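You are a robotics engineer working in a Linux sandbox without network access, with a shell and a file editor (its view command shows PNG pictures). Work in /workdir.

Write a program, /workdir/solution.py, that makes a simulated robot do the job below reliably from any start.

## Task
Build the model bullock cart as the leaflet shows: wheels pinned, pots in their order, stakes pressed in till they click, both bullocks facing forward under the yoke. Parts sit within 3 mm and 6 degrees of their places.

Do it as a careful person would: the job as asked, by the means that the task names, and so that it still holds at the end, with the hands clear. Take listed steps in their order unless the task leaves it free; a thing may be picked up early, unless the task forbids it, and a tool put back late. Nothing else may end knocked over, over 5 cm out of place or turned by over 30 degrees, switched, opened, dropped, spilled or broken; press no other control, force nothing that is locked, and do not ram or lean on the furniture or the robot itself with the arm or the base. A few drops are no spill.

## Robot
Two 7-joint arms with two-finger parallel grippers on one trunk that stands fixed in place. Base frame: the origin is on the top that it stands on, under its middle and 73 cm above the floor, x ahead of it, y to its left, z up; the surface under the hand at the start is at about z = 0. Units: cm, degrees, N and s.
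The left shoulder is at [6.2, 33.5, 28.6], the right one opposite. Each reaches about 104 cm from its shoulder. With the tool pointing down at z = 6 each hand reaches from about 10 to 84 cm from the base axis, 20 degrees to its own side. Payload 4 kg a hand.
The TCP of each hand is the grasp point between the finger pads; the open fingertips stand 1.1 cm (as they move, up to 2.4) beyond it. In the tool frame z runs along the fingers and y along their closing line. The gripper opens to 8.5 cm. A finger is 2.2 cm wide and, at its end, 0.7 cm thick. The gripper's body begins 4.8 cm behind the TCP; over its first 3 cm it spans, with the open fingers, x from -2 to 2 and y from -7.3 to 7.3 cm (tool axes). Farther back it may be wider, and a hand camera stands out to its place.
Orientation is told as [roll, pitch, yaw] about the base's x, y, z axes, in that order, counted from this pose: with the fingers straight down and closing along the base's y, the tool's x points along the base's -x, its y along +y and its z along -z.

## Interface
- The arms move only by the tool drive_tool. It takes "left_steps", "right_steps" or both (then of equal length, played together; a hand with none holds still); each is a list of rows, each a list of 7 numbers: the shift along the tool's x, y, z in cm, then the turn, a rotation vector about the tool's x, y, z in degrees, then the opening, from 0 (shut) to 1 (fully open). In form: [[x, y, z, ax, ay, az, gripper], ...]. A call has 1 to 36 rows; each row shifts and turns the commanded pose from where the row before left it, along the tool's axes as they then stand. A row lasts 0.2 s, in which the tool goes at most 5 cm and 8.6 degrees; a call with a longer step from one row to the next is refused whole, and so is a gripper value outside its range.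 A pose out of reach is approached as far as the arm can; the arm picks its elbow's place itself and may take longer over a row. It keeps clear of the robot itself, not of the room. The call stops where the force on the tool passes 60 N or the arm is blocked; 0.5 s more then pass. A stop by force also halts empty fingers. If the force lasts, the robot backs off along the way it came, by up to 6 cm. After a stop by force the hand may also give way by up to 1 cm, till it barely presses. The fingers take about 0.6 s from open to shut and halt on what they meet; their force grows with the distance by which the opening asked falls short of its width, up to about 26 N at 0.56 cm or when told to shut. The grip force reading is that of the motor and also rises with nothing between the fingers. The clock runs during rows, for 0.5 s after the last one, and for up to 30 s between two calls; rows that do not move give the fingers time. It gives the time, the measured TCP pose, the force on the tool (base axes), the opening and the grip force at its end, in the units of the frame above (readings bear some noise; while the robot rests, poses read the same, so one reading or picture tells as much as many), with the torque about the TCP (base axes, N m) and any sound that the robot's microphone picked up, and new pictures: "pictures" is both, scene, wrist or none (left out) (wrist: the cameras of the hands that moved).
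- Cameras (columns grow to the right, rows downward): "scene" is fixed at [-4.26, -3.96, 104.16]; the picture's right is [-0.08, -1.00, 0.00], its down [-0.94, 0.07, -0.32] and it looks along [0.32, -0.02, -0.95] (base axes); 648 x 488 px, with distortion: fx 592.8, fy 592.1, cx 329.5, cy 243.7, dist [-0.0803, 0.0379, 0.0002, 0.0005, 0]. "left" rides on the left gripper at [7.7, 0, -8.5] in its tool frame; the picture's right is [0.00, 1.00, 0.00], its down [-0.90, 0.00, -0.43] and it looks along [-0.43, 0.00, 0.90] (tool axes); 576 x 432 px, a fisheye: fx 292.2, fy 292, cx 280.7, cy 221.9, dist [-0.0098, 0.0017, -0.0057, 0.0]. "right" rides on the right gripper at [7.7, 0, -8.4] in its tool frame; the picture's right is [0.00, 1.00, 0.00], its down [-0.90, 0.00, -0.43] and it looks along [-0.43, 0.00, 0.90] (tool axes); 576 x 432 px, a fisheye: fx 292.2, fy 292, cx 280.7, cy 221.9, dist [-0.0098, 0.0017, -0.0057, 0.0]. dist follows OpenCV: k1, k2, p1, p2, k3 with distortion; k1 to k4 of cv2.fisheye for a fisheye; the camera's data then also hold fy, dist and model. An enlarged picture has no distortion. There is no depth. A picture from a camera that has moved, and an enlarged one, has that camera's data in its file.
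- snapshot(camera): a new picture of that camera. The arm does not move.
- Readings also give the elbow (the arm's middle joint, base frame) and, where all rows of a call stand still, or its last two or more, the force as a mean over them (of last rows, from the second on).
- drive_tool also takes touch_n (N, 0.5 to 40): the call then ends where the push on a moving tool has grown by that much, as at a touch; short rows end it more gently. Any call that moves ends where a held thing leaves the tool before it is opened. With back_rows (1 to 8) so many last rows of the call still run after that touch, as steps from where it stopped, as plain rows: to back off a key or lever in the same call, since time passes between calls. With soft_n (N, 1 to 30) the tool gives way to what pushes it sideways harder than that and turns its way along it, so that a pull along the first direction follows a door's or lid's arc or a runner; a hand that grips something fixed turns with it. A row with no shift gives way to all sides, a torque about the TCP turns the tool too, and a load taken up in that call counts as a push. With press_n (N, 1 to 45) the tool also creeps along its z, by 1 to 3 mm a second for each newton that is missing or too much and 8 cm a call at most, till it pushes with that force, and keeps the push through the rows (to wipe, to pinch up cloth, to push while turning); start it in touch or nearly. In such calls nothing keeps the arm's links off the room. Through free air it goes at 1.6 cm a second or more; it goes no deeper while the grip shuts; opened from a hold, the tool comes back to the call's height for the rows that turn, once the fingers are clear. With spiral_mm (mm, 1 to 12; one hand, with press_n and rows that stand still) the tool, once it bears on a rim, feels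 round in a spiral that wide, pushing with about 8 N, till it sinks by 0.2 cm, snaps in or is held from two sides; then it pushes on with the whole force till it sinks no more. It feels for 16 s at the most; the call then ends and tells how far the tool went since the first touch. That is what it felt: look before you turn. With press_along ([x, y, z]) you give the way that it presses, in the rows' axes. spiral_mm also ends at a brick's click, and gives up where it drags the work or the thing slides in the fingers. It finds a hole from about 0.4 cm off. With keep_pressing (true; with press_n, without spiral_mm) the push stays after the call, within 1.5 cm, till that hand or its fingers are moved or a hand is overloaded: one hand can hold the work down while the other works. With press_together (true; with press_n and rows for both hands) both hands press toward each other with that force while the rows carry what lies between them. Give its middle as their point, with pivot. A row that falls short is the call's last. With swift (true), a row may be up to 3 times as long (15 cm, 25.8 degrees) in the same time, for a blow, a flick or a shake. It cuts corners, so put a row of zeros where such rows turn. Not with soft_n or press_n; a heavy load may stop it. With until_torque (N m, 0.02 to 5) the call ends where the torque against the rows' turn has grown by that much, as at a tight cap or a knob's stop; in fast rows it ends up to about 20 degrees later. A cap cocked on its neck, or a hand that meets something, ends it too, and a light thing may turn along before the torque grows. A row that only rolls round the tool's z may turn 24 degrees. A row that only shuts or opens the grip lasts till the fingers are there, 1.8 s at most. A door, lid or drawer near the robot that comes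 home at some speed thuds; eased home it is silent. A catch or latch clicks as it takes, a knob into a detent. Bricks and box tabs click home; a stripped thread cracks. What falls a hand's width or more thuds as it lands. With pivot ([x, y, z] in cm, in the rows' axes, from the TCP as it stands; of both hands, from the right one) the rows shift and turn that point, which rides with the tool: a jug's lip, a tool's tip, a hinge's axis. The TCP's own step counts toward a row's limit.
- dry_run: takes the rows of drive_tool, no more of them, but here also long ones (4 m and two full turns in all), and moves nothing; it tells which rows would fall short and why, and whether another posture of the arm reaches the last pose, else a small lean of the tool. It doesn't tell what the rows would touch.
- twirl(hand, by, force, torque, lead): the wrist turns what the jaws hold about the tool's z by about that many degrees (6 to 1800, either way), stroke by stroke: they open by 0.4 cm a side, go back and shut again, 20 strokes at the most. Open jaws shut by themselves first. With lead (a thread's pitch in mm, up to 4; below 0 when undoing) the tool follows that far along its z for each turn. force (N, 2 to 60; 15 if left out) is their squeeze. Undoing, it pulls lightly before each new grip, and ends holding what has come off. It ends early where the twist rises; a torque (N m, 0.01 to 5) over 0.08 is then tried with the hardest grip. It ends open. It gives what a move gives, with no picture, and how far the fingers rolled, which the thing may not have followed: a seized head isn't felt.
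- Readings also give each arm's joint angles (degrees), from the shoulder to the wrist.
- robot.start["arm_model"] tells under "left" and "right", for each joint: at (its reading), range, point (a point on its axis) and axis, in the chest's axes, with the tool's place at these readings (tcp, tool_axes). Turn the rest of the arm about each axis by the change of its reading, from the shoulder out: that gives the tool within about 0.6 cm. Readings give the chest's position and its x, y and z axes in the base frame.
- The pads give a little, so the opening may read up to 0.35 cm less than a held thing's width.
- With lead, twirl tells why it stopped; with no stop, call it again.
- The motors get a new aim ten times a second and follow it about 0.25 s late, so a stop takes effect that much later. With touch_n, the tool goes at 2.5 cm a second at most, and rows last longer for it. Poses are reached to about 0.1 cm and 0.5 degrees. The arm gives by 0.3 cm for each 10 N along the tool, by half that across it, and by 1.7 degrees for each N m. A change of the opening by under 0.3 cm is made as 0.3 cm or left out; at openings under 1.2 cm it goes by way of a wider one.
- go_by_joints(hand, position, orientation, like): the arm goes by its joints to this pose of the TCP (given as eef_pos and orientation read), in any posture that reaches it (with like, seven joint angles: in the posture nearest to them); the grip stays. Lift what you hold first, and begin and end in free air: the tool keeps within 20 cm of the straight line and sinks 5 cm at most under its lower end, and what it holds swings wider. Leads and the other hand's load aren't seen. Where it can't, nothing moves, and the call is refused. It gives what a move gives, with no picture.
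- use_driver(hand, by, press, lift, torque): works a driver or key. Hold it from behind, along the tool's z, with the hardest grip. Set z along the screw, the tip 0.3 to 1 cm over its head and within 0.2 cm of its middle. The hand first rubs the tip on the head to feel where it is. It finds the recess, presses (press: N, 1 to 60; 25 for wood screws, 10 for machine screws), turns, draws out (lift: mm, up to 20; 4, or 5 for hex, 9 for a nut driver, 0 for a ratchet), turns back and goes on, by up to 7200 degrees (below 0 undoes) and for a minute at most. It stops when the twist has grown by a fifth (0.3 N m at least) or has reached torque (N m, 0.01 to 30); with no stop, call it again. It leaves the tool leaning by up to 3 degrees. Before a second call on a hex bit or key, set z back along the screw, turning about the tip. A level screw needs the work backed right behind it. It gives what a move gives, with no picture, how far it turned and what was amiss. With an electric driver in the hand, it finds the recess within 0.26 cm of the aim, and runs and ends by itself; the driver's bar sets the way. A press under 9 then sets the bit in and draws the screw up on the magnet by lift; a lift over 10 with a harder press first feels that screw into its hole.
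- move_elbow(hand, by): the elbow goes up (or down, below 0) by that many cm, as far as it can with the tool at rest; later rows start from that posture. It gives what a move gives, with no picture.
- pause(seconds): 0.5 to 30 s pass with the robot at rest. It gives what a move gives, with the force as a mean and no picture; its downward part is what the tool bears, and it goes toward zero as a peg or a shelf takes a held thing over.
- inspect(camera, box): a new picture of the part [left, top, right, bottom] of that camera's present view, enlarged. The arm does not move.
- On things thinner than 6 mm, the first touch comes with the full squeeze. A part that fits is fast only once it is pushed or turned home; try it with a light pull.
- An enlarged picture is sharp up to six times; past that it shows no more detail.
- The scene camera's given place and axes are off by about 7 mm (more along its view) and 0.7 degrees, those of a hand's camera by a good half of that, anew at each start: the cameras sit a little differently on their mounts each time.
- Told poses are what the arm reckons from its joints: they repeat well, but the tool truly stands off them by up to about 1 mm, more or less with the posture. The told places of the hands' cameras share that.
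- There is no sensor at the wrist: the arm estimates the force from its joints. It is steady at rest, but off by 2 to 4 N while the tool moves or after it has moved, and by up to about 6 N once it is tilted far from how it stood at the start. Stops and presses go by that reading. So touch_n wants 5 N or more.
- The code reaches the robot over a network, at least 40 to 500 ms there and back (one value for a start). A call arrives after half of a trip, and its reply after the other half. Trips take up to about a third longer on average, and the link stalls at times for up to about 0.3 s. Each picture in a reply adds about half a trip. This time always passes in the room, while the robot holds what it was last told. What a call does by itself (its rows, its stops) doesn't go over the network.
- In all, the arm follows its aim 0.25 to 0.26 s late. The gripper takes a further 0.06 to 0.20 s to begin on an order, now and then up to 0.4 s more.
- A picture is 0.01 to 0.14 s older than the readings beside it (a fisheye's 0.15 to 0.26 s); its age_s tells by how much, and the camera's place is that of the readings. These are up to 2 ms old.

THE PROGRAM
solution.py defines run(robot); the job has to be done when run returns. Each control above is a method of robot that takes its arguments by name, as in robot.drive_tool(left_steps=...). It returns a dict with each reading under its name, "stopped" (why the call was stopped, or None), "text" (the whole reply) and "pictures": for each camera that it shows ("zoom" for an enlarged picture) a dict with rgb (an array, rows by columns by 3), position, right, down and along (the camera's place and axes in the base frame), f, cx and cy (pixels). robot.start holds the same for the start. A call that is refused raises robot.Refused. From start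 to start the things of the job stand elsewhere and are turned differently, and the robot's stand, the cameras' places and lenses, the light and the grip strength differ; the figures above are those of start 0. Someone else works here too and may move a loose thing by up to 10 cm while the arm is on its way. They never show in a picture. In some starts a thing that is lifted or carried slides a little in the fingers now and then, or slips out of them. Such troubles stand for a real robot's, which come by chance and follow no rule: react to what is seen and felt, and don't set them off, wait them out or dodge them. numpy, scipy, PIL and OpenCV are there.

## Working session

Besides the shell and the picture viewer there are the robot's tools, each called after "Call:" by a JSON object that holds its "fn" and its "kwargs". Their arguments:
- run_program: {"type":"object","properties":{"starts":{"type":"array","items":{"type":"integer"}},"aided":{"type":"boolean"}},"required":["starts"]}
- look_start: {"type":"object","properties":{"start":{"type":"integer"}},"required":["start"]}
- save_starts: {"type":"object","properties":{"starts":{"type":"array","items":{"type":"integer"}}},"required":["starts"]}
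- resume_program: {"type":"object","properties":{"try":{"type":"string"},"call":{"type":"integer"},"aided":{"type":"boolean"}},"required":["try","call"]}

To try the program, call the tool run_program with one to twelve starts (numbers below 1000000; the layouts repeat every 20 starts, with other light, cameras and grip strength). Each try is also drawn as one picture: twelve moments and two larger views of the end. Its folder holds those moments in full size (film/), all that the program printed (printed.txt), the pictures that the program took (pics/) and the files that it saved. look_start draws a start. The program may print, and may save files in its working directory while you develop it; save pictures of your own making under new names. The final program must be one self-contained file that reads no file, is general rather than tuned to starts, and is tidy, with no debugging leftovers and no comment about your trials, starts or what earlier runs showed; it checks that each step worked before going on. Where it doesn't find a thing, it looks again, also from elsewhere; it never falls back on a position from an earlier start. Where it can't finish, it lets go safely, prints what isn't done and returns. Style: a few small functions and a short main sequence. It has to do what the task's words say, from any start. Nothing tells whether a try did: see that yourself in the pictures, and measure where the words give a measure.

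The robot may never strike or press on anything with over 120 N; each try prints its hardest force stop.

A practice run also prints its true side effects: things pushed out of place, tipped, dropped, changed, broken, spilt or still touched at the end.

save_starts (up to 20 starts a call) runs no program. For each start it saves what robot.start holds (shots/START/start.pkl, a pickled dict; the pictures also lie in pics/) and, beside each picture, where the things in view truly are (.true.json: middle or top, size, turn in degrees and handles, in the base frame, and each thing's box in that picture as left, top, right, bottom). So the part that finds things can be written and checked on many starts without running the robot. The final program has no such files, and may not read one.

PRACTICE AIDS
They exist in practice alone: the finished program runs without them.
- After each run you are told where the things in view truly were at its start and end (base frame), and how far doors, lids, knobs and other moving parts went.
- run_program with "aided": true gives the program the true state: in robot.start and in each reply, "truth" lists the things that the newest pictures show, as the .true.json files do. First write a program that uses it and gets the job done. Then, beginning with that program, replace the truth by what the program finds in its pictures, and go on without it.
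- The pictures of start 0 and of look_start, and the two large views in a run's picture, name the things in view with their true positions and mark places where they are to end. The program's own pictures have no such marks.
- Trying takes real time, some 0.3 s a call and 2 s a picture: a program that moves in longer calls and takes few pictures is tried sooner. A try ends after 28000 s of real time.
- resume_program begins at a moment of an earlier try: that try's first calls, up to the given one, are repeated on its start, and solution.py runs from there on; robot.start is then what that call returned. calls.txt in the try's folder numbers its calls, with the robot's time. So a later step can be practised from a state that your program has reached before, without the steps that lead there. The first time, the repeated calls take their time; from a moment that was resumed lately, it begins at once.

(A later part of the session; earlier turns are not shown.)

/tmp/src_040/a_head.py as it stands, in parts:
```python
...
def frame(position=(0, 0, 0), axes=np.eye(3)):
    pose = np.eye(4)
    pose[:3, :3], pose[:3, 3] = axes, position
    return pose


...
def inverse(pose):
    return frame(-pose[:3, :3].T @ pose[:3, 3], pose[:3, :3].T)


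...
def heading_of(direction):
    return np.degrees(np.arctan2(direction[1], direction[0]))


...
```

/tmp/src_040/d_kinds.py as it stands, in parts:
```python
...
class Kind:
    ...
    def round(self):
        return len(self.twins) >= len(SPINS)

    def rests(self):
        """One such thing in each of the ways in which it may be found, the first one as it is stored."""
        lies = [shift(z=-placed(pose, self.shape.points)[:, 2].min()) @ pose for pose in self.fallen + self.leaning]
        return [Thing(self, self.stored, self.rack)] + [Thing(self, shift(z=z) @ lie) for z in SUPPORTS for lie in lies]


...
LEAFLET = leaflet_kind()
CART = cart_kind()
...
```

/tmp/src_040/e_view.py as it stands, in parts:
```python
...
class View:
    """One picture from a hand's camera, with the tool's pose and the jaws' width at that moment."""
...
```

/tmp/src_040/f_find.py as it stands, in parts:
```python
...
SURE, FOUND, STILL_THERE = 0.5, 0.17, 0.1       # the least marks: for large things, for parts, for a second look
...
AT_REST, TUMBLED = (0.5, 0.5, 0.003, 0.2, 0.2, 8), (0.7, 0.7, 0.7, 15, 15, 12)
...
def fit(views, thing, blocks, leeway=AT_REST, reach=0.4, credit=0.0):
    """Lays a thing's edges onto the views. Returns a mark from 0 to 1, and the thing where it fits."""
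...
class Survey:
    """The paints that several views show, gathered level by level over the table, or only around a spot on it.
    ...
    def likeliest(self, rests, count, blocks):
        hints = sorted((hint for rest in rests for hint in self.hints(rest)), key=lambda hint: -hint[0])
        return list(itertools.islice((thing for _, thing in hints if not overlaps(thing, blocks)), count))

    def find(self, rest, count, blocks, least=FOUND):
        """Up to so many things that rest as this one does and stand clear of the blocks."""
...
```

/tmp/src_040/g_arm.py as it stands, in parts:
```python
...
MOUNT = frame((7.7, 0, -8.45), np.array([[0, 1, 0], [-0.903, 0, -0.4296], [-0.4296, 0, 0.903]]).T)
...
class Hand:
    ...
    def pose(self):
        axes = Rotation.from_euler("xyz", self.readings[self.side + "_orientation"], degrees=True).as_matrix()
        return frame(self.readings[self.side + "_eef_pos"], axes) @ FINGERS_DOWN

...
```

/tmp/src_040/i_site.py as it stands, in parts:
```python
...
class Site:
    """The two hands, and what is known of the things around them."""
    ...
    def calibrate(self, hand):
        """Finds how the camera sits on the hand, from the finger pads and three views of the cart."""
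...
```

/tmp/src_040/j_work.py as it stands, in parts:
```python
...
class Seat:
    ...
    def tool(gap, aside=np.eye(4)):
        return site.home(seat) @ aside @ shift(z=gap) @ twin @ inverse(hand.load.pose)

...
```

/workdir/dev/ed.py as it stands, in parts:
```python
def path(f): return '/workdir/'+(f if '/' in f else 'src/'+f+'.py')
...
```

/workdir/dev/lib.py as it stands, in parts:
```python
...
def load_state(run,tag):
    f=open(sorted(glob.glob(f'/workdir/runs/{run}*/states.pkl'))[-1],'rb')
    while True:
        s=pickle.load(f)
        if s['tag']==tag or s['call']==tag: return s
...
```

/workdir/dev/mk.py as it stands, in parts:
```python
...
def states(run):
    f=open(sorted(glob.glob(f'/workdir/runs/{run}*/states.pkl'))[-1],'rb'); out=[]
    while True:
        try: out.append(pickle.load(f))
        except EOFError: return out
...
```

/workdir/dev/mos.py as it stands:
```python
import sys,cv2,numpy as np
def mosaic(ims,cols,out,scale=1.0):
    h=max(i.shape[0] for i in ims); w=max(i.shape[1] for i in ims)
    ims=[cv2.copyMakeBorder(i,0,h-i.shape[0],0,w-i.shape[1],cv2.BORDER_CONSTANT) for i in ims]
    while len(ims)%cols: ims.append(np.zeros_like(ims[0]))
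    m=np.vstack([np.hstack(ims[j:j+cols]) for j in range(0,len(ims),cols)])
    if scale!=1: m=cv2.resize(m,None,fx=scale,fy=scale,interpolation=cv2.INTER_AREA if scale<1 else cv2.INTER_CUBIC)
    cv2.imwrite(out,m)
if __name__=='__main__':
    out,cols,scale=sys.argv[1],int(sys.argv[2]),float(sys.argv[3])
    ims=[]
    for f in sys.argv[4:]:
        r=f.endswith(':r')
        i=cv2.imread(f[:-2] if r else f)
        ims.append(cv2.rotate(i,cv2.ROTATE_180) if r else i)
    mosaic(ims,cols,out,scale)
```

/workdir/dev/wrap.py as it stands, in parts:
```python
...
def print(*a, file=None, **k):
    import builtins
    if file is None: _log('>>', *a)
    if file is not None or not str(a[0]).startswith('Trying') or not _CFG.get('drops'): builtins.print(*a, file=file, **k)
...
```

```bash
cd /workdir; cat src/a_head.py; cat src/g_arm.py | head -90; cat dev/pic.py | head -40
```

```text
"""Builds the model bullock cart with two arms, guided by the hand cameras. Units: cm, degrees, N."""
import itertools
from collections import Counter
from dataclasses import dataclass, field, replace
from functools import cached_property, lru_cache

import cv2
import numpy as np
from scipy.ndimage import gaussian_filter1d, maximum_filter
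from scipy.spatial import ConvexHull
from scipy.spatial.distance import cdist
from scipy.spatial.transform import Rotation

X, Y, Z = np.eye(3)


class Trouble(Exception):
    """A step did not work."""


class NoWay(Trouble):
    """A hand cannot get to where it should."""


# ---------------------------------------------------------------- poses (4 x 4 matrices)

def unit(v):
    return v / np.maximum(np.linalg.norm(v, axis=-1, keepdims=True), 1e-9)


def frame(position=(0, 0, 0), axes=np.eye(3)):
    pose = np.eye(4)
    pose[:3, :3], pose[:3, 3] = axes, position
    return pose


def shift(x=0.0, y=0.0, z=0.0):
    return frame((x, y, z))


def turn(axis, degrees):
    return frame(axes=Rotation.from_rotvec(np.radians(degrees) * np.asarray(axis)).as_matrix())


def inverse(pose):
    return frame(-pose[:3, :3].T @ pose[:3, 3], pose[:3, :3].T)


def placed(pose, points):
    return np.asarray(points) @ pose[:3, :3].T + pose[:3, 3]


def nudged(pose, step):
    """The pose shifted by step[:3] and turned about its own origin by step[3:], along the outer axes."""
    return frame(pose[:3, 3] + step[:3], Rotation.from_rotvec(step[3:], degrees=True).as_matrix() @ pose[:3, :3])


def step_between(a, b):
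    """The step that nudges pose a into pose b."""
    return np.r_[b[:3, 3] - a[:3, 3], Rotation.from_matrix(b[:3, :3] @ a[:3, :3].T).as_rotvec(degrees=True)]


def alike(a, b, distance):
    """Whether two poses lie within this distance and eight degrees of each other."""
    return np.linalg.norm(a[:3, 3] - b[:3, 3]) < distance and np.trace(a[:3, :3].T @ b[:3, :3]) > 2.98


def angle_between(u, v):
    return np.degrees(np.arccos(np.clip(unit(u) @ unit(v), -1, 1)))


def heading_of(direction):
    return np.degrees(np.arctan2(direction[1], direction[0]))


FINGERS_DOWN = turn(Y, 180)


# ---------------------------------------------------------------- the arms

MOUNT = frame((7.7, 0, -8.45), np.array([[0, 1, 0], [-0.903, 0, -0.4296], [-0.4296, 0, 0.903]]).T)
FULL_WIDTH = 8.5


class Arm:
    """The chain of one arm's joints, to tell what it can reach and in what posture."""

    def __init__(self, start, side):
        model = start["arm_model"][side]
        self.chest = frame(start["chest position"], np.array(start["chest axes"]).T)
        self.at, self.points, self.axes = np.array(model["at"]), np.array(model["point"]), unit(np.array(model["axis"]))
        self.tool = frame(model["tcp"], Rotation.from_matrix(np.array(model["tool_axes"]).T).as_matrix())
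        low, high = np.array(model["range"]).T
        self.low, self.high = low + [7, 7, 7, 18, 7, 7, 7], high - [7, 7, 7, 4, 7, 7, 7]
        self.shoulder = placed(self.chest, self.points[1])
        self.wrist_length = np.linalg.norm(self.points[5] - model["tcp"])

    def forward(self, angles):
        """The tool's pose, and how it moves for a degree of each joint."""
        pose, points, axes = self.chest, [], []
        turns = Rotation.from_rotvec(self.axes * (angles - self.at)[:, None], degrees=True).as_matrix()
        for point, axis, turned in zip(self.points, self.axes, turns):
            points.append(placed(pose, point))
            axes.append(pose[:3, :3] @ axis)
            pose = pose @ frame(point - turned @ point, turned)
        pose = pose @ self.tool
        return pose, np.vstack([np.radians(np.cross(axes, pose[:3, 3] - points)).T, np.transpose(axes)])

    def reach(self, tool):
        """The way from the shoulder to the wrist at this pose of the tool."""
        return tool[:3, 3] - self.wrist_length * tool[:3, 2] - self.shoulder

    def posture(self, goal):
        """Joint angles with the elbow up that reach the goal, or None."""
        reach = self.reach(goal)
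        if not 25.5 < np.linalg.norm(reach) < 72.5:
            return None
        angles = np.array([heading_of(reach) * np.sign(self.axes[0, 2]), 20.0, 0, 110, 0, 50, 0])
        for count in range(60):
            pose, jacobian = self.forward(angles)
            error = step_between(pose, goal)
            if count > 8 and np.abs(error).max() < 0.1:
                return angles
            free = np.ones(7)
            for _ in range(2):
                solver = np.linalg.pinv(jacobian * free, 1e-3)
                settle = np.array([0, 0, -0.5 * angles[2], 0, 0, 0, 0]) * free * (count < 30)
                change = solver @ error + settle - solver @ (jacobian @ settle)
                free = 1.0 - (((angles <= self.low) & (change < 0)) | ((angles >= self.high) & (change > 0)))
            angles = angles + change * min(1, 25 / max(np.abs(change).max(), 1e-9))
            if count < 12:
                angles[6] = (angles[6] + 180) % 360 - 180
            angles = np.clip(angles, self.low, self.high) if count >= 12 else angles
            if count == 8 and ((angles < self.low) | (angles > self.high)).any():
                angles[6] = np.clip(angles[6], self.low[6], self.high[6])
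        return None


class Hand:
    """One arm with its gripper and camera. Both hands share the latest readings."""

    def __init__(self, robot, side, readings):
        self.robot, self.side, self.readings = robot, side, readings
        self.arm, self.sign = Arm(robot.start, side), 1 if side == "left" else -1
        self.mount, self.tint = MOUNT, np.ones(3)
        self.opening, self.heard = FULL_WIDTH, ""
        self.load, self.span = None, 0.0                # the held thing, placed in the tool's frame, and its width
        self.goal, self.mishaps = None, []              # where it was last sent, and where something went wrong
        self.border = 0.0                               # the y at which its own side of the table ends

    @property
    def pose(self):
        axes = Rotation.from_euler("xyz", self.readings[self.side + "_orientation"], degrees=True).as_matrix()
        return frame(self.readings[self.side + "_eef_pos"], axes) @ FINGERS_DOWN

    @property
    def width(self):
        return self.readings[self.side + "_width"]

    @property
    def angles(self):
        return np.array(self.readings[self.side + "_joint angles"])

    @property
    def push(self):
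        """How hard the tool bears down."""
# pic.py run call... : pictures of these calls with the best fit drawn
exec(open('/workdir/dev/lib.py').read())
run=sys.argv[1]; calls=[int(a) for a in sys.argv[2:]]
f=open(f'/workdir/runs/{run}/replies.pkl','rb'); pickle.load(f); P={}
for i in range(1,max(calls)+1):
    r=pickle.load(f)[2]
    if i in calls: P[i]=list(r['pictures'].values())[0]
g=open(f'/workdir/runs/{run}/fits.pkl','rb'); F={}
while True:
    try: x=pickle.load(g)
    except Exception: break
    if x['call']>max(calls)+60: break
    for v in x['views']:
        if v[0] in calls and len(x['views'])==1 and (v[0] not in F or x['mark']>F[v[0]]['mark']): F[v[0]]=x
ims=[]
for i in calls:
    im=cv2.cvtColor(np.uint8(P[i]['rgb']),cv2.COLOR_RGB2BGR)
    if i in F:
        x=F[i]; _,tool,pose,w,tint=x['views'][0]; v=View(P[i],tool,inverse(tool)@pose,w,tint); im=draw(v,BYNAME[x['kind']].shape,x['after'],k=2)
        if v.bend is not None and x['kind']!='cart':
            c=(v.project(x['after'][:3,3])*2).astype(int).clip(150,[1000,710]); im=im[c[1]-150:c[1]+150,c[0]-150:c[0]+150]
    im=cv2.resize(im,(400,400*im.shape[0]//im.shape[1])); im=np.pad(im,((0,400-im.shape[0]),(0,0),(0,0))) if im.shape[0]<400 else im[:400]
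    cv2.putText(im,str(i),(5,20),0,0.7,(255,255,255),2); ims.append(im)
while len(ims)%3: ims.append(0*ims[0])
cv2.imwrite('/workdir/v/pic.png',np.vstack([np.hstack(ims[k:k+3]) for k in range(0,len(ims),3)]))
```

```bash
cd /workdir; cat > dev/leaf.py <<'E'
exec(open('/workdir/dev/lib.py').read())
from PIL import Image
def pic_view(f,tint=None):
    j=json.load(open(f[:-4]+'.json')); j['rgb']=np.array(Image.open(f).convert('RGB'))
    cam=frame(j['position'],np.array([j['right'],j['down'],j['along']]).T)
    U,_,Vt=np.linalg.svd(cam[:3,:3]); cam[:3,:3]=U@Vt
    v=View(j,cam@inverse(MOUNT),MOUNT,8.5)
    v.tint=np.median(v.rgb[30:230,130:450],axis=(0,1)) if tint is None else tint
    return v
def run_views(run):
    fs=[f for f in sorted(glob.glob(f'/workdir/runs/{run}/pics/*_left.png')+glob.glob(f'/workdir/runs/{run}/pics/*_right.png')) if '/000_' not in f]
    tint={}; out=[]
    for f in fs[:24]:
        s='left' if 'left' in f.split('/')[-1] else 'right'
        v=pic_view(f,tint.get(s)); tint.setdefault(s,v.tint); v.name=f.split('/')[-1]; out.append(v)
    return out
E
cat > /tmp/a.py <<'E'
exec(open('/workdir/dev/leaf.py').read())
V=run_views('041_start131')
for v in V: print(v.name, v.tool[:3,3], v.tint)
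s=load_state('031_start91','fill 0'); print('91', s['leaflet'][:3,3], heading_of(s['leaflet'][:3,0]))
for vs in ([V[0]],[V[1]],V[2:14]):
    S=Survey(vs)
    hs=S.likeliest([LEAFLET.rests()[0]],8,[])
    print([v.name for v in vs])
    for h in hs:
        m,t=fit(vs,h,[])
        print('  ',h.pose[:3,3],heading_of(h.pose[:3,0]),'->',round(m,2),t.pose[:3,3],round(heading_of(t.pose[:3,0]),1))
E
python3 /tmp/a.py
```

```text
003_left.png [38.   18.03 35.02] [128. 114.  94.]
008_right.png [ 38.2  -34.1   34.99] [87. 79. 68.]
013_left.png [32.35 12.89 19.99] [128. 114.  94.]
018_left.png [37.4  17.89 19.96] [128. 114.  94.]
023_left.png [40.49 12.87 20.12] [128. 114.  94.]
032_right.png [32.43 12.79 20.01] [87. 79. 68.]
037_right.png [37.49 17.92 20.05] [87. 79. 68.]
043_right.png [40.38 12.85 19.97] [87. 79. 68.]
050_right.png [ 33.32 -17.47  24.07] [87. 79. 68.]
055_right.png [ 41.27 -25.39  24.  ] [87. 79. 68.]
059_right.png [ 33.4  -33.48  24.07] [87. 79. 68.]
067_left.png [33.22 26.66 24.  ] [128. 114.  94.]
071_left.png [41.12 34.54 24.04] [128. 114.  94.]
076_left.png [33.14 42.68 24.  ] [128. 114.  94.]
082_left.png [61.95 20.13 20.41] [128. 114.  94.]
086_left.png [63.59 18.77 20.68] [128. 114.  94.]
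091_left.png [61.98  6.19 20.52] [128. 114.  94.]
097_left.png [63.6  17.46 20.58] [128. 114.  94.]
91 [52.56  5.   -0.  ] -1.4263507727059295
['003_left.png']
   [52.85  4.79  0.  ] -3.0000000000000315 -> 0.99 [52.69  4.78 -0.  ] -1.5
   [68.15 -4.9   0.  ] 180.0 -> 0.13 [67.11 -4.89 -0.  ] 178.7
   [68.15 -3.1   0.  ] 180.0 -> 0.13 [67.14 -3.08 -0.  ] 178.7
   [68.15 -7.3   0.  ] 180.0 -> 0.1 [67.06 -7.13 -0.  ] 178.7
   [68.15  5.9   0.  ] 180.0 -> 0.18 [67.36  5.9  -0.  ] 178.5
   [ 68.15 -15.1    0.  ] 180.0 -> 0.06 [ 67.09 -15.01  -0.  ] 176.4
   [53.15  7.49  0.  ] -3.0000000000000315 -> 0.39 [52.71  6.38  0.  ] -1.7
   [52.85  2.    0.  ] 0.0 -> 0.4 [52.59  2.14  0.  ] -1.7
['008_right.png']
   [53.15  2.39  0.  ] -3.0000000000000315 -> 0.26 [52.77  1.79 -0.  ] -1.9
   [ 23.9  -69.85   0.  ] 89.99999999999999 -> 0.0 [ 23.88 -69.85  -0.  ] 89.4
   [ 23.9  -70.15   0.  ] 89.99999999999999 -> 0.0 [ 23.88 -70.21   0.  ] 88.5
   [ 23.9  -70.45   0.  ] 89.99999999999999 -> 0.0 [ 23.95 -70.47   0.  ] 87.5
   [ 23.9  -69.55   0.  ] 89.99999999999999 -> 0.0 [ 23.88 -69.61   0.  ] 89.5
   [ 24.2  -70.15   0.  ] 89.99999999999999 -> 0.0 [ 24.15 -70.19   0.  ] 90.2
   [ 24.2  -70.45   0.  ] 89.99999999999999 -> 0.0 [ 24.14 -70.56   0.  ] 87.9
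   [ 23.9  -69.25   0.  ] 89.99999999999999 -> 0.0 [ 23.91 -69.34   0.  ] 89.5
['013_left.png', '018_left.png', '023_left.png', '032_right.png', '037_right.png', '043_right.png', '050_right.png', '055_right.png', '059_right.png', '067_left.png', '071_left.png', '076_left.png']
   [  1.55 -49.6    0.  ] 0.0 -> 0.03 [  1.46 -49.38   0.  ] 0.6
   [52.85  5.39  0.  ] -3.0000000000000315 -> 0.5 [52.6  5.   0. ] -1.6
   [ 23.9  -70.45   0.  ] 89.99999999999999 -> 0.0 [ 23.88 -70.45  -0.  ] 90.3
   [67.25 10.7   0.  ] 180.0 -> 0.0 [67.25 10.7   0.  ] 180.0
   [67.55 14.6   0.  ] 180.0 -> 0.0 [67.55 14.6   0.  ] 180.0
   [ 45.5  -69.25   0.  ] 89.99999999999999 -> 0.0 [ 45.5  -69.25   0.  ] 90.0
   [ 45.5  -53.35   0.  ] -90.00000000000001 -> 0.13 [ 45.29 -53.22  -0.  ] -89.8
   [ 47.6  -53.35   0.  ] -90.00000000000001 -> 0.13 [ 47.5  -53.21  -0.  ] -89.7
```

```bash
cd /workdir; cat > /tmp/a.py <<'E'
exec(open('/workdir/dev/leaf.py').read())
import os
ref={}
for f in sorted(glob.glob('/workdir/runs/0*/states.pkl')):
    n=int(f.split('start')[1].split('/')[0].split('_')[0])
    try: s=pickle.load(open(f,'rb'))
    except Exception: continue
    ref.setdefault(n%20,[]).append([*s['leaflet'][:2,3],heading_of(s['leaflet'][:3,0])])
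for k in sorted(ref): print(k,len(ref[k]),np.median(ref[k],0),np.abs(np.array(ref[k])-np.median(ref[k],0)).max(0))
runs=[os.path.basename(d) for p in ('036','037','041') for d in sorted(glob.glob(f'/workdir/runs/{p}_start*'))]
for run in runs[int(sys.argv[1])::2]:
    n=int(run.split('start')[1]); V=run_views(run); T=np.median(ref[n%20],0) if n%20 in ref else np.zeros(3)
    out=[]
    for v in V[:2]:
        hs=Survey([v]).likeliest([LEAFLET.rests()[0]],8,[])
        fs=sorted([fit([v],h,[]) for h in hs],key=lambda p:-p[0])
        if not fs: out.append('none'); continue
        m,t=fs[0]; e=np.array([*t.pose[:2,3],heading_of(t.pose[:3,0])])-T
        wrong=[m2 for m2,t2 in fs if np.linalg.norm(t2.pose[:2,3]-T[:2])>1.5]
        out.append('%.2f err %s wrong %.2f'%(m,e,max(wrong,default=0)))
    print(run,*out,sep=' | ',flush=True)
E
python3 /tmp/a.py 0 > /tmp/o0 & python3 /tmp/a.py 1 > /tmp/o1; wait; cat /tmp/o0; grep start /tmp/o1
```

```text
0 2 [48.06 -5.85  1.03] [0.02 0.01 0.02]
1 2 [48.14 -0.67 -0.26] [0.04 0.02 0.04]
2 4 [47.85 -5.39 -0.81] [0.05 0.03 0.2 ]
3 3 [52.68  0.28 -0.08] [0.04 0.08 0.26]
4 4 [ 52.76 -14.71   0.11] [0.08 0.1  0.17]
5 4 [47.69  0.29 -0.05] [0.04 0.03 0.06]
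6 3 [52.11  5.88  0.25] [0.03 0.04 0.14]
7 6 [ 52.85 -12.64   0.59] [0.04 0.05 0.07]
8 2 [ 48.08 -10.53   0.95] [0.14 0.05 0.08]
9 2 [ 42.68 -14.71  -0.06] [0.02 0.02 0.04]
10 5 [52.16 -8.9  -1.12] [0.03 0.03 0.1 ]
11 5 [52.58  5.02 -1.39] [0.02 0.02 0.04]
12 3 [47.4  -2.41 -0.14] [0.04 0.03 0.08]
13 4 [ 48.49 -14.44   0.25] [0.06 1.07 0.23]
14 3 [52.39 -9.37  1.6 ] [0.18 0.5  0.64]
15 6 [52.67  0.28  0.06] [0.04 0.04 0.1 ]
16 4 [ 52.69 -14.77   0.06] [0.04 0.1  0.13]
17 3 [47.93 -2.99  0.89] [0.03 0.08 0.19]
18 5 [ 42.64 -14.75  -0.06] [0.32 0.04 0.26]
19 3 [47.68 -4.69  0.03] [0.02 0.01 0.04]
036_start100 | 0.99 err [-0.64 -0.41  0.14] wrong 0.11 | 1.00 err [-0.06 -0.26 -0.08] wrong 0.35
036_start102 | 0.95 err [-0.05  0.16  0.04] wrong 0.12 | 0.99 err [-0.29 -0.79 -0.61] wrong 0.37
036_start104 | 0.64 err [-0.86 -0.41  0.59] wrong 0.21 | 0.83 err [-0.39  0.19 -0.01] wrong 0.40
036_start106 | 0.69 err [-0.21 -0.06 -0.53] wrong 0.35 | 0.47 err [ 1.59 -0.03  2.38] wrong 0.47
036_start108 | 0.86 err [-0.64 -1.25  0.26] wrong 0.12 | 0.00 err [ -0.45 -59.89  91.18] wrong 0.00
037_start110 | 0.96 err [-0.07  0.1   0.97] wrong 0.34 | 0.01 err [ -4.56 -61.67  89.36] wrong 0.01
037_start112 | 1.00 err [-0.24  0.23  0.4 ] wrong 0.10 | 0.00 err [-23.51 -67.42  92.04] wrong 0.00
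037_start114 | 0.92 err [-0.03  0.38  0.88] wrong 0.17 | 0.96 err [ 0.27 -0.84  0.42] wrong 0.12
037_start116 | 0.97 err [ 0.53  0.27 -0.06] wrong 0.37 | 0.94 err [-0.28  0.38  0.12] wrong 0.35
037_start118 | 0.96 err [ 0.14 -0.6  -0.34] wrong 0.07 | 0.96 err [-0.07  0.01 -0.25] wrong 0.26
041_start130 | 0.58 err [ 0.86 -1.3   2.28] wrong 0.58 | 0.97 err [-0.08  0.24  0.42] wrong 0.02
041_start132 | 1.00 err [ 0.31 -0.1   0.05] wrong 0.29 | 0.15 err [  20.7    20.84 -179.77] wrong 0.15
041_start134 | 0.97 err [-0.3   0.22  0.37] wrong 0.34 | 0.02 err [ -4.76 -59.83  86.94] wrong 0.02
041_start136 | 0.78 err [ 0.6  -0.14  0.76] wrong 0.49 | 0.55 err [-0.67 -0.34  0.08] wrong 0.34
041_start138 | 0.74 err [-0.11  0.48  0.16] wrong 0.46 | 0.09 err [-40.78  31.36   0.06] wrong 0.09
036_start101 | 0.48 err [-0.09  0.17  1.7 ] wrong 0.03 | 0.00 err [-23.93 -68.34  87.08] wrong 0.00
036_start103 | 0.85 err [-0.55 -0.14 -0.57] wrong 0.29 | 0.00 err [-28.77 -69.55  90.01] wrong 0.00
036_start105 | 1.00 err [-0.39 -0.03 -0.2 ] wrong 0.07 | 0.95 err [0.57 0.01 0.56] wrong 0.12
036_start107 | 0.93 err [-0.7   0.02  0.37] wrong 0.38 | 0.95 err [ 0.12 -0.22 -0.04] wrong 0.39
036_start109 | 0.91 err [-0.03  0.22  0.25] wrong 0.35 | 0.09 err [ 24.4  -26.03 180.01] wrong 0.09
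037_start111 | 1.00 err [ 0.05  0.14 -0.55] wrong 0.63 | 0.53 err [ 0.25 -0.46  0.03] wrong 0.01
037_start113 | 0.99 err [-0.15 -0.21 -0.55] wrong 0.21 | 0.97 err [0.39 0.04 0.36] wrong 0.04
037_start115 | 0.65 err [-0.13  0.19 -0.29] wrong 0.34 | 0.00 err [-29.63 -70.71  86.13] wrong 0.00
037_start117 | 1.00 err [ 0.21  0.21 -0.15] wrong 0.20 | 1.00 err [ 0.65 -0.49  0.17] wrong 0.37
037_start119 | 0.99 err [-0.71  0.09  0.02] wrong 0.18 | 0.99 err [-0.49 -0.49 -0.45] wrong 0.21
041_start131 | 0.99 err [ 0.11 -0.24 -0.09] wrong 0.40 | 0.26 err [ 0.19 -3.23 -0.5 ] wrong 0.26
041_start133 | 1.00 err [ 0.03  0.81 -0.05] wrong 0.14 | 0.98 err [-0.34  0.34  0.69] wrong 0.03
041_start135 | 0.60 err [-0.34 -0.16  0.44] wrong 0.33 | 0.00 err [-29.06 -69.48  90.19] wrong 0.00
041_start137 | 0.85 err [-0.37 -1.01  0.39] wrong 0.12 | 0.03 err [-25.03 -67.11  89.39] wrong 0.03
041_start139 | 0.94 err [0.1  0.92 0.16] wrong 0.11 | 0.73 err [0.01 1.34 0.26] wrong 0.03
```

```bash
cd /workdir; cat src/j_work.py
```

```text
# ---------------------------------------------------------------- the work

GOOD_LEAN, MOST_LEAN = 4.8, 5.7                         # of a linchpin


@dataclass(eq=False)
class Seat:
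    """A part's place, in the cart's frame."""
    kind: Kind
    pose: np.ndarray


def seats_for(pot_order):
    """All places, in the order of the leaflet's steps."""
    return ([Seat(WHEEL, shift(0, side * WHEEL_Y, AXLE_Z) @ turn(X, -90 * side)) for side in SIDES]
            + [Seat(PIN, shift(0, side * PIN_Y, AXLE_Z + 0.6)) for side in SIDES]
            + [Seat(POTS[paint], shift(x, 0, DECK_Z - 0.8)) for paint, x in zip(pot_order, WELL_XS)]
            + [Seat(STAKE, shift(x, side * STAKE_Y, DECK_Z)) for side in SIDES for x in STAKE_XS]
            + [Seat(RAIL, shift(0, side * STAKE_Y, DECK_Z + 3.3)) for side in SIDES]
            + [Seat(BULLOCK, shift(BULLOCK_X, side * BULLOCK_Y, BOARD_Z)) for side in SIDES]
            + [Seat(YOKE, shift(YOKE_X, 0, POLE_Z) @ turn(Z, 90))])


def tracks_for(thing, blocks):
    """Straight tracks along which a fallen part can slide; first those that end where the hand fits around it."""
    kind, points = thing.kind, placed(thing.pose, thing.kind.shape.points[::3])
    walls = [block for block in blocks if block.corners[:, 2].max() > points[:, 2].min() + 0.5]
    pads = [(thing.pose @ twin @ place, width) for place, width in kind.rescues + kind.pinches for twin in kind.twins]
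    tools = [(downward(*pad[:3, 3] + (fingertip_z(width) - 0.45) * Z, heading_of(pad[:3, 1]) - 90), width + PLAY)
             for pad, width in pads if abs(pad[2, 1]) < 0.5]

    def price(track):
        room = max((hand_clearance(shift(*track[-1]) @ tool, width, walls) for tool, width in tools), default=0)
        return 0.02 * len(track) - room - 0.3 * clearance(points + track[-1], 2, walls)

    def free(track):
        swept = thing.coat[:, :3] + np.linspace(track[1], track[-1], 4 * len(track))[:, None]
        return not inside(np.vstack(swept), [wall.slimmed(0.1) for wall in walls]).any()

    lengthwise = np.linalg.eigh(np.cov((points * [1, 1, 0]).T))[1][:, -1]
    tracks = [np.outer(np.arange(length + 1), placed(spin, lengthwise))
              for spin in SPINS + [turn(Z, angle) for angle in (-3, 3, 177, 183)] for length in (2, 4, 7, 11, 14, 18)]
    return sorted(filter(free, tracks), key=price)


def push_out(site, thing):
    """Pushes a fallen part toward open ground with the shut fingers: with their tips or, in a narrow gap, a corner."""
    points = placed(thing.pose, thing.kind.shape.points)
    middle = points.mean(0)
    for track in tracks_for(thing, site.blocks()):
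        way = track[1]
        behind = shift(*middle + way * (((points - middle) @ way).min() - 1.4)) @ turn(Z, heading_of(way))
        tools = [behind @ shift(y=aside) @ spin @ turn(Y, 30 * corner) @ downward(-corner, 0, fingertip_z(0) + 0.1)
                 for aside in (0, -0.3, 0.3) for spin in SPINS[::2] for corner in (0, -1, 1)]
        try:
            hand, tool = site.pick(site.hands, tools, passing([3 * Z, *track], 0))
        except NoWay:
            continue
        hand.open_to(0)
        site.go(hand, shift(z=2) @ tool)
        hand.move(tool, shift(*track[-1]) @ tool, stride=0.4, touch_n=8)
        site.lost_at = middle + hand.pose[:3, 3] - tool[:3, 3]
        hand.move(shift(z=2) @ hand.pose, stride=0.5)
        return


def choose(site, seat):
    """Which part to take for a seat, and in what way. A stray part comes first, then the farthest one."""
    things = sorted((thing for thing in site.loose if thing.kind is seat.kind), key=lambda thing: -thing.pose[0, 3])
    if len(things) + sum(done.kind is seat.kind for done in site.built) < KIT[seat.kind]:
        site.loose.append(site.seek(seat.kind, site.lost_at))
        things.append(site.loose[-1])
    best, chosen = Way(), None
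    for stray in (True, False):
        for (planner, enough), thing in itertools.product(((direct_way, 1.2), (rescue_way, 3.5)), things):
            if thing.stray == stray and best.price > enough:
                way = planner(site.hands, thing, site.home(seat), site.blocks(thing))
                if way.price < best.price:
                    best, chosen = way, thing
        if chosen:
            return chosen, best
    site.loose.remove(things[-1])
    site.unsure, site.lost_at = True, things[-1].pose[:3, 3]
    if not things[-1].extra.blocks and things[-1].stray:
        push_out(site, things[-1])
    raise Trouble(f"there was no way to take the {seat.kind.name}")


def close_in(hand, goal, grip, name):
    """Brings the open jaws around a thing, feeling for anything in their way."""
    hand.move(grip.backed(goal, 2))
    touched = hand.move(goal, stride=0.5, touch_n=9)
    if not alike(hand.pose, goal, 0.4):
        raise Trouble(f"the fingers did not get around the {name}")
    if touched:
        hand.move(grip.backed(hand.pose, 0.3))


def shut_on(hand, thing, grip):
    """Shuts the jaws, which draw the thing onto their middle, and notes where it then sits between them."""
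    hand.open_to(0)
    if abs(hand.width - grip.width) > min(0.4, grip.width / 2):
        hand.open_to(grip.width + PLAY)
        raise Trouble(f"the jaws did not shut on the {thing.kind.name}")
    off_centre = step_between(inverse(grip.pose), inverse(hand.pose) @ thing.pose)
    hand.load, hand.span = Thing(thing.kind, nudged(inverse(grip.pose), off_centre * [1, 0, 1, 0, 1, 0])), grip.width


def look_at(hand, thing, blocks, leeway):
    """Fits a thing to a new picture, about where it was or a little aside."""
    views = [hand.look()]
    near = refit(views, thing, blocks, leeway)
    aside = fit_aside(views, thing, blocks, leeway, 0.45 * np.array([X, -X, Y, -Y]))
    return aside if aside[0] > 1.15 * near[0] else near


def grasp(hand, thing, grip, blocks, leeway):
    """From a little way off: looks at the thing, closes in, sees that it is still there and takes it."""
    mark, thing = look_at(hand, thing, blocks, leeway)
    if mark > STILL_THERE:
        close_in(hand, thing.pose @ grip.pose, grip, thing.kind.name)
        mark, seen = look_at(hand, thing, blocks, leeway)
        moved = np.linalg.norm(seen.pose[:3, 3] - thing.pose[:3, 3])
        if mark > STILL_THERE and moved < 0.5:
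            return shut_on(hand, seen if moved > 0.15 else thing, grip)
    raise Trouble(f"the {thing.kind.name} is not where it was")


def check_load(site, hand, margin=1.3):
    """Fits the held thing to an enlarged picture. It counts as slid or turned if it then fits better by the margin."""
    view = hand.look(placed(hand.held.pose, hand.load.kind.shape.corners()))
    views = [View(view.picture, np.eye(4), hand.mount, view.width, view.tint)]
    blocks = [block.at(inverse(view.tool)) for block in site.cart.blocks]
    down = -view.tool[2, :3] * [1, 0, 1]
    firm = fit(views, hand.load, blocks, UNMOVED, 0.15, CREDIT)
    slid = fit_aside(views, hand.load, blocks, SLID, [0 * down, 0.3 * down, 0.6 * down, 0.4 * X, -0.4 * X])
    hand.load = slid[1] if slid[0] > margin * firm[0] else firm[1]


def grip_of(hand):
    return Grip(inverse(hand.load.pose), hand.span)


def pass_over(site, giver, seat):
    """Hands the held part to the other hand, which takes it so that it can go into its seat. Returns that hand."""
    taker = site.other(giver)
    way, place = handover(giver, taker, seat.kind, grip_of(giver), site.home(seat), site.blocks())
    if place is None:
        raise Trouble(f"the {seat.kind.name} cannot be handed over")
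    site.go(giver, place @ grip_of(giver).pose)
    check_load(site, giver)
    site.busy, taker.opening = None, way.grip.width + PLAY
    site.go(taker, way.grip.backed(giver.held.pose @ way.grip.pose, 5))
    grasp(taker, giver.held, way.grip, hand_blocks(giver.pose, giver.width), OFFERED)
    giver.load = None
    giver.open_to(giver.span + RELEASE)
    giver.move(giver.pose @ shift(z=-6), stride=1.0)
    site.busy = giver
    site.park(giver)
    check_load(site, taker)
    return taker


def way_out(site, thing):
    """The sideways step that brings a thing out from under the cart's deck, axle or pole, if it lies there."""
    points = placed(thing.pose, thing.kind.shape.points[::3])
    above = np.vstack([points + z * Z for z in np.arange(2, 10, 0.7)])
    if clearance(above, 0, site.cart.blocks) > -0.15:
        return np.zeros(3)
    swept, blocks = np.vstack([points + 0.3 * Z, above]), site.blocks()
    return max((placed(spin, length * X) for length in (1, 2, 3) for spin in SPINS[::2]),
               key=lambda step: min(clearance(swept + step, 0, blocks), 0.3) - 0.08 * np.linalg.norm(step))


def fetch(site, seat):
    """Picks up a part for the seat. Returns the hand that holds it, ready to go in."""
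    thing, way = choose(site, seat)
    hand, grip = way.hand, way.grip
    hand.opening = grip.width + PLAY
    site.go(hand, grip.backed(thing.pose @ grip.pose, 5))
    site.loose.remove(thing)
    grasp(hand, thing, grip, site.blocks(), AT_REST)
    if site.gap(seat, thing) < np.inf:
        outward = site.home(seat)[:3, 2] * (seat.kind.entry + 0.5 - site.gap(seat, thing))
        hand.move(shift(*outward) @ hand.pose, stride=0.5)
    elif thing.stray:
        hand.move(shift(*way_out(site, hand.held) + 0.2 * Z) @ hand.pose, stride=0.4, touch_n=12)
    hand.move(grip.backed(hand.pose, 4), stride=1.0)
    check_load(site, hand)
    if grip.slant or setting(hand, seat.kind, site.home(seat), grip_of(hand), site.blocks()).price == np.inf:
        return pass_over(site, hand, seat)
    return hand


def insert(site, hand, seat):
    """Carries the held part to its seat and slides it in; where it meets the rim, it tries a little aside.
    A wheel is made to bear down on its axle: one that lifts the light cart pushes it along."""
    kind, sag = seat.kind, shift(z=-0.15 * (seat.kind is WHEEL))
    twin = setting(hand, kind, site.home(seat), grip_of(hand), site.blocks()).grip.pose @ hand.load.pose

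    def tool(gap, aside=np.eye(4)):
        return site.home(seat) @ aside @ shift(z=gap) @ twin @ inverse(hand.load.pose)

    def gap():
        return (inverse(site.home(seat)) @ hand.held.pose @ inverse(twin))[2, 3]

    def see_cart():
        return site.check_cart([hand.look()], hand.held.blocks)

    def approach():
        site.hover(hand, shift(z=2) @ tool(kind.entry + 0.5))
        check_load(site, hand)
        if not see_cart():
            site.find_cart([hand])
            site.hover(hand, tool(kind.entry + 0.5))

    approach()
    for attempt in range(9):
        aside = turn(Z, 137 * attempt) @ shift(0.16 * (attempt > 2)) @ turn(Z, -137 * attempt)
        hand.move(tool(kind.entry + 0.5), stride=1.5)
        check_load(site, hand, 1.1 if attempt or kind is WHEEL else 1.3)
        if not see_cart():
            approach()
            hand.move(tool(kind.entry + 0.5), stride=1.5)
        hand.move(tool(kind.entry + 0.2, aside))
        hand.move(tool(kind.entry - 0.8 if kind is WHEEL else -0.1, aside), stride=0.25, touch_n=8)
        if kind is WHEEL:
            see_cart()
        if 0.15 < gap() < kind.entry - 0.4:
            hand.move(sag @ tool(gap(), aside), sag @ tool(-0.2, aside), stride=0.25, touch_n=12)
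            see_cart()
        if gap() < min(0.25 + 0.15 * attempt, kind.entry - 0.4) and see_cart():
            return
    hand.move(tool(kind.entry + 0.5), stride=1.5)
    raise Trouble(f"the {kind.name} does not go in")


def seen_in(site, hand, seat, leeway=SEATED):
    """The pose of a part that stands in its seat, by an enlarged picture."""
    if not site.check_cart([hand.look()], Thing(seat.kind, site.home(seat)).blocks):
        raise Trouble("the cart is not where it was")
    part = Thing(seat.kind, site.home(seat))
    mark, seen = refit([hand.look(placed(part.pose, seat.kind.shape.corners()))], part, site.blocks(), leeway)
    if mark < STILL_THERE:
        raise Trouble(f"the {seat.kind.name} is not seen in its place")
    return seen.pose


def let_go(site, hand, seat):
    """Stops pushing, opens the jaws, sees that the part sits right and draws back."""
    hand.move(hand.pose)
    hand.load = None
    hand.open_to(hand.span + RELEASE)
    if np.linalg.norm(seen_in(site, hand, seat)[:3, 3] - site.home(seat)[:3, 3]) > seat.kind.play + 0.05:
        raise Trouble(f"the {seat.kind.name} does not sit right")
    hand.move(shift(z=5) @ hand.pose, stride=1.5)


def set_upright(site, seat, limit):
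    """A linchpin topples across the axle till its shank meets the hole's wall: the less, the nearer it stood to
    the hole's middle. While it leans by more than the limit, the jaws stand it there anew."""
    head = PIN.pinches[0][1]
    base = site.home(seat) @ shift(z=0.1) @ turn(Z, -90 * np.sign(seat.pose[1, 3])) @ FINGERS_DOWN
    tools = [base @ turn(Y, lean) @ shift(0.55, 0, -fingertip_z(head)) for lean in (0, -7, -15)]
    hand, tool = site.pick(site.hands, tools, passing([0 * Z, 3 * Z], head + PLAY))
    hand.opening, across, bias = head + PLAY, tool[:3, 1], 0.0
    site.go(hand, shift(z=2) @ tool)
    hand.move(tool)
    for allowed in np.linspace(limit, MOST_LEAN, 30):
        pin = seen_in(site, hand, seat, TOPPLED)
        lean = np.degrees(pin[:3, 2] @ across)
        if abs(lean) < allowed:
            hand.move(shift(z=5) @ hand.pose, stride=1.5)
            return
        bias -= 0.012 * np.sign(lean)
        middle = placed(pin, (0, 0, -1.2)) @ across + 0.082 * np.sign(lean) + bias
        for _ in range(8):
            if abs(middle - hand.pose[:3, 3] @ across) > 0.02:
                hand.move(tool @ shift(y=middle - tool[:3, 3] @ across))
        hand.open_to(head + 0.04)
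        hand.open_to(head + PLAY)
    raise Trouble("the linchpin does not stand upright")


def press_home(site, seat):
    """Presses a stake down with a fingertip, in small steps that keep it over the stake, until it clicks."""
    top = site.home(seat) @ shift(z=4.6 + fingertip_z(0))
    tools = [top @ spin @ FINGERS_DOWN @ shift(y=0.25) for spin in SPINS]
    hand, tool = site.pick(site.hands, tools, passing([0 * Z, 3 * Z], 0))
    hand.open_to(0)
    site.go(hand, shift(z=0.6) @ tool)
    hand.move(shift(z=-0.3) @ tool, stride=0.25, touch_n=8)

    def bear(depth):
        hand.move(shift(z=hand.pose[2, 3] - tool[2, 3] - depth) @ tool)

    while "snap" not in hand.heard and hand.push < 48 and hand.pose[2, 3] > tool[2, 3] - 0.5:
        bear(0.2)
    while hand.push > 12:
        bear(-0.3)
    hand.move(shift(z=5) @ tool, stride=1.5)
    if "snap" not in hand.heard:
        raise Trouble("the stake did not click")


def fill(site, seat):
    """Builds one part in, unless an earlier attempt has left it there, and sees that it holds."""
    there = [thing for thing in site.loose if site.gap(seat, thing) < seat.kind.play]
    if there:
        site.loose.remove(there[0])
    else:
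        hand = fetch(site, seat)
        insert(site, hand, seat)
        let_go(site, hand, seat)
    if seat.kind is PIN:
        set_upright(site, seat, GOOD_LEAN)
    if seat.kind is STAKE and not any("snap" in hand.heard for hand in site.hands):
        press_home(site, seat)
    site.record(site.built + [seat])


def put_down(site, hand):
    """Lays the held thing down in the open, in the way that leaves the hand most upright."""
    kind, to_tool = hand.load.kind, inverse(hand.load.pose)
    lie = min((pose @ twin for pose in (kind.stored, *kind.fallen) for twin in kind.twins),
              key=lambda pose: (pose @ to_tool)[2, 2])
    points = placed(lie, kind.shape.points)
    lie = shift(*-points[:, :2].mean(0), -points[:, 2].min()) @ lie
    tools = [shift(*spot) @ spin @ lie @ to_tool for spot in site.open_spots() for spin in SPINS[::6]]
    _, tool = site.pick([hand], tools, passing([0.2 * Z, 3 * Z], hand.span + PLAY))
    site.go(hand, shift(z=3) @ tool)
    hand.move(tool, stride=0.5, touch_n=7)
    hand.load, site.lost_at = None, tool[:3, 3]
    hand.open_to(hand.span + PLAY)


def free_hands(site):
    """Puts down what the hands hold, and draws them back from the work."""
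    for hand in sorted(site.hands, key=lambda hand: hand.load is not None):
        if hand.load:
            put_down(site, hand)
        if hand is site.busy:
            hand.move(hand.pose @ shift(z=-5), stride=1.5)
            site.park(hand)


def look_over(site):
    """Checks the finished model. The clicks of the stakes may have shaken the linchpins."""
    for seat in site.built:
        if seat.kind is PIN:
            set_upright(site, seat, MOST_LEAN)
    site.review()


def build(site, seats):
    """Fills the seats in order. After a mishap it frees the hands, looks the model over and tries again."""
    mishaps = Counter()
    while True:
        seat = next((seat for seat in seats if seat not in site.built), None)
        try:
            if site.unsure:
                free_hands(site)
                site.review(seat)
                site.unsure = False
            elif seat:
                fill(site, seat)
                for hand in site.hands:
                    hand.mishaps, hand.heard = [], ""
            else:
                look_over(site)
                if len(site.built) == len(seats):
                    return
                raise Trouble("a part has left its place")
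        except Trouble as trouble:
            print(f"Trying again: {trouble}.")
            mishaps[seat] += 1
            if mishaps[seat] > 7:
                raise
            if site.busy and not site.unsure:
                site.busy.mishaps.append(site.busy.goal)
                site.lost_at = site.busy.pose[:3, 3]
            site.unsure = True


def run(robot):
    site, seats = Site(robot), []
    try:
        site.first_look()
        site.take_stock([view for hand in site.hands for view in site.calibrate(hand)])
        seats = seats_for(site.read_leaflet())
        build(site, seats)
    except Trouble as trouble:
        left = ", ".join(seat.kind.name for seat in seats if seat not in site.built) or "all parts"
        print(f"Not finished: {trouble}. Not built in: {left}.")
    try:
        free_hands(site)
    except Trouble as trouble:
        print(f"The hands could not be cleared: {trouble}.")
```

```bash
cd /workdir; sed -n 90,170p src/g_arm.py
```

```text
        """How hard the tool bears down."""
        return self.readings[self.side + "_ft_force"][2]

    @property
    def held(self):
        return replace(self.load, pose=self.pose @ self.load.pose)

    @property
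    def blocks(self):
        return hand_blocks(self.pose, self.width) + (self.held.blocks if self.load else [])

    def order(self, control, **arguments):
        """Calls a control and makes sure that a held thing is still there. Returns why it was stopped, if so."""
        try:
            reply = getattr(self.robot, control)(**arguments)
        except self.robot.Refused as refusal:
            raise Trouble(f"the {self.side} arm refused a move: {refusal}") from None
        self.readings.update(reply)
        self.heard += " ".join(line for line in reply["text"].splitlines() if line.startswith("heard"))
        if self.load and self.width < max(self.span - 0.5, self.span / 2):
            name = self.load.kind.name
            self.load, self.span = self.load if self.width > 0.2 else None, self.width
            raise Trouble(f"the {name} slipped from the {self.side} hand's grip")
        return reply["stopped"]

    def follow(self, poses, **options):
        """Drives through the poses, one a row. Returns whether a touch that was asked for ended it."""
        rows = [[*map(float, step_between(np.eye(4), inverse(last) @ pose)), float(min(self.opening / FULL_WIDTH, 1))]
                for last, pose in zip([self.pose] + poses, poses)]
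        for first in range(0, len(rows), 36):
            stopped = self.order("drive_tool", **{self.side + "_steps": rows[first:first + 36]}, **options)
            if stopped and not options:
                raise Trouble(f"the {self.side} hand was stopped: {stopped}")
            if stopped:
                return True
        return False

    def move(self, *goals, stride=3.0, **options):
        """Drives in straight lines through the goals, by stride cm a row at most."""
        poses = []
        for last, goal in zip((self.pose, *goals), goals):
            step = step_between(last, goal)
            count = int(max(np.linalg.norm(step[:3]) / stride, np.linalg.norm(step[3:]) / 7.5)) + 1
            poses += [nudged(last, step * (k + 1) / count) for k in range(count)]
        return self.follow(poses, **options)

    def swing(self, goal):
        """Rises well above the work and goes to the goal by the joints, into the posture with the elbow up."""
        self.move(shift(z=max(34 - self.pose[2, 3], 0)) @ self.pose)
        orientation = Rotation.from_matrix((goal @ FINGERS_DOWN)[:3, :3]).as_euler("xyz", degrees=True)
        self.order("go_by_joints", hand=self.side, position=goal[:3, 3].tolist(), orientation=orientation.tolist(),
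                   like=self.arm.posture(goal).tolist())

    def raise_elbow(self):
        """Brings the elbow back up between shoulder and wrist if it has drifted aside."""
        aside = unit(np.cross(self.arm.reach(self.pose), Z))
        if abs(aside @ (self.readings[self.side + "_elbow"] - self.arm.shoulder)) > 8:
            self.order("move_elbow", hand=self.side, by=30)

    def open_to(self, width):
        self.opening = width
        self.follow([self.pose])

    def look(self, points=None):
        """A picture from the hand's camera: all that it sees, or enlarged around the points."""
        if points is None:
            picture = self.robot.snapshot(camera=self.side)["pictures"][self.side]
        else:
            whole = View(self.robot.start["pictures"][self.side], self.pose, self.mount)
            pixels = whole.project(points)
            half = np.clip(np.ptp(pixels, axis=0).max() / 2 + 12, 48, 200)
            middle = np.clip((pixels.min(0) + pixels.max(0)) / 2, half, whole.size - half)
            part = np.r_[middle - half, middle + half].astype(int).tolist()
            picture = self.robot.inspect(camera=self.side, box=part)["pictures"]["zoom"]
        return View(picture, self.pose, self.mount, self.width, self.tint)
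```

```bash
cd /workdir; cat > /tmp/a.py <<'E'
exec(open('/workdir/dev/leaf.py').read())
import os
ref={}
for f in sorted(glob.glob('/workdir/runs/0*/states.pkl')):
    n=int(f.split('start')[1].split('/')[0].split('_')[0])
    try: s=pickle.load(open(f,'rb'))
    except Exception: continue
    ref.setdefault(n%20,[]).append([*s['leaflet'][:2,3],heading_of(s['leaflet'][:3,0])])
class H:
    def __init__(s,side): s.side=side; s.mount=MOUNT; s.width=8.5
runs=[os.path.basename(d) for p in ('036','037','041') for d in sorted(glob.glob(f'/workdir/runs/{p}_start*'))]
res={}
for run in runs[int(sys.argv[1])::2]:
    n=int(run.split('start')[1]); V=run_views(run); T=np.median(ref[n%20],0)
    nf=sum(v.tool[2,3]>34 for v in V[:8]); first=V[:nf]
    site=Site.__new__(Site); carts=[];leafs=[]
    for v in first:
        carts+=Survey([v]).find(CART.rests()[0],1,[],SURE); leafs+=Survey([v]).find(LEAFLET.rests()[0],1,[],SURE)
    site.cart,L=carts[0],leafs[0]; M={}
    it=iter(V[nf:]); site.view_from=lambda hands,tools:[next(it)]
    for s in ('left','right'):
        h=H(s); site.calibrate(h); M[s]=h.mount
    re=lambda v: View(v.picture,v.tool,M['left' if 'left' in v.name else 'right'],v.width,v.tint)
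    W=[re(v) for v in V[nf:nf+12]]; F=[re(v) for v in first]
    res[run]=dict(L=L.pose,M=M,nf=nf,T=T)
    e=lambda t: np.array([*t.pose[:2,3],heading_of(t.pose[:3,0])])-T
    a=fit(W,L,[],AT_REST,0.8); b=fit(W+F,L,[],AT_REST,0.8)
    g=Survey(W).find(LEAFLET.rests()[0],1,[],SURE)
    print(run,e(L),'| local %.2f'%a[0],e(a[1]),'| +first %.2f'%b[0],e(b[1]),'| global',[e(t) for t in g],flush=True)
pickle.dump(res,open(f'/tmp/leaf{sys.argv[1]}.pkl','wb'))
E
python3 /tmp/a.py 0 > /tmp/o0 2>&1 & python3 /tmp/a.py 1 > /tmp/o1 2>&1; wait; cat /tmp/o0 /tmp/o1
```

```text
036_start100 [-0.64 -0.41  0.14] | local 0.64 [ 0.04 -0.04  0.28] | +first 0.65 [ 0.06 -0.05  0.05] | global [array([ 0.06, -0.05,  0.22])]
036_start102 [-0.05  0.16  0.04] | local 0.88 [-0.04  0.02 -0.06] | +first 0.88 [-0.03  0.09 -0.05] | global [array([-0.04,  0.02, -0.07])]
036_start104 [-0.86 -0.41  0.59] | local 0.68 [-0.3   0.06 -0.14] | +first 0.76 [-0.28  0.14 -0.18] | global [array([-0.3 ,  0.05, -0.21])]
036_start106 [-0.21 -0.06 -0.53] | local 0.54 [ 0.02 -0.08  0.03] | +first 0.53 [ 0.02 -0.08 -0.02] | global [array([ 0.02, -0.08,  0.03])]
036_start108 [-0.64 -1.25  0.26] | local 0.51 [ 0.23 -0.18 -0.09] | +first 0.41 [ 0.18 -0.21  0.08] | global [array([ 0.24, -0.18, -0.16])]
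037_start110 [-0.07  0.1   0.97] | local 0.81 [ 0.04  0.07 -0.02] | +first 0.77 [0.03 0.08 0.07] | global [array([ 0.04,  0.05, -0.04])]
037_start112 [-0.24  0.23  0.4 ] | local 0.68 [-0.07  0.13 -0.1 ] | +first 0.81 [-0.09  0.15  0.1 ] | global [array([-0.06,  0.13, -0.1 ])]
037_start114 [-0.03  0.38  0.88] | local 0.84 [ 0.06 -0.01  0.11] | +first 0.87 [ 0.07 -0.07  0.15] | global [array([ 0.07, -0.02,  0.09])]
037_start116 [ 0.53  0.27 -0.06] | local 0.67 [-0.2   0.23  0.11] | +first 0.75 [-0.19  0.21  0.12] | global [array([-0.2 ,  0.23,  0.11])]
037_start118 [ 0.14 -0.6  -0.34] | local 0.71 [ 0.04 -0.   -0.04] | +first 0.82 [0.04 0.05 0.02] | global [array([ 0.04,  0.01, -0.03])]
041_start130 [ 0.86 -1.3   2.28] | local 0.83 [-0.   -0.01 -0.09] | +first 0.82 [-0.01  0.02 -0.  ] | global [array([-0.  , -0.  , -0.11])]
041_start132 [ 0.31 -0.1   0.05] | local 0.88 [0.06 0.13 0.18] | +first 0.91 [0.07 0.12 0.17] | global [array([0.06, 0.13, 0.19])]
041_start134 [-0.3   0.22  0.37] | local 0.87 [0.16 0.   0.18] | +first 0.89 [ 0.16 -0.02  0.13] | global [array([ 0.16, -0.  ,  0.15])]
041_start136 [ 0.6  -0.14  0.76] | local 0.76 [-0.14  0.07 -0.12] | +first 0.71 [-0.13  0.14 -0.08] | global [array([-0.14,  0.06, -0.15])]
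041_start138 [-0.11  0.48  0.16] | local 0.79 [-0.11  0.09 -0.1 ] | +first 0.73 [-0.08  0.11 -0.11] | global [array([-0.11,  0.09, -0.1 ])]
Traceback (most recent call last):
  File "/tmp/a.py", line 19, in <module>
    site.cart,L=carts[0],leafs[0]; M={}
                         ~~~~~^^^
IndexError: list index out of range
```

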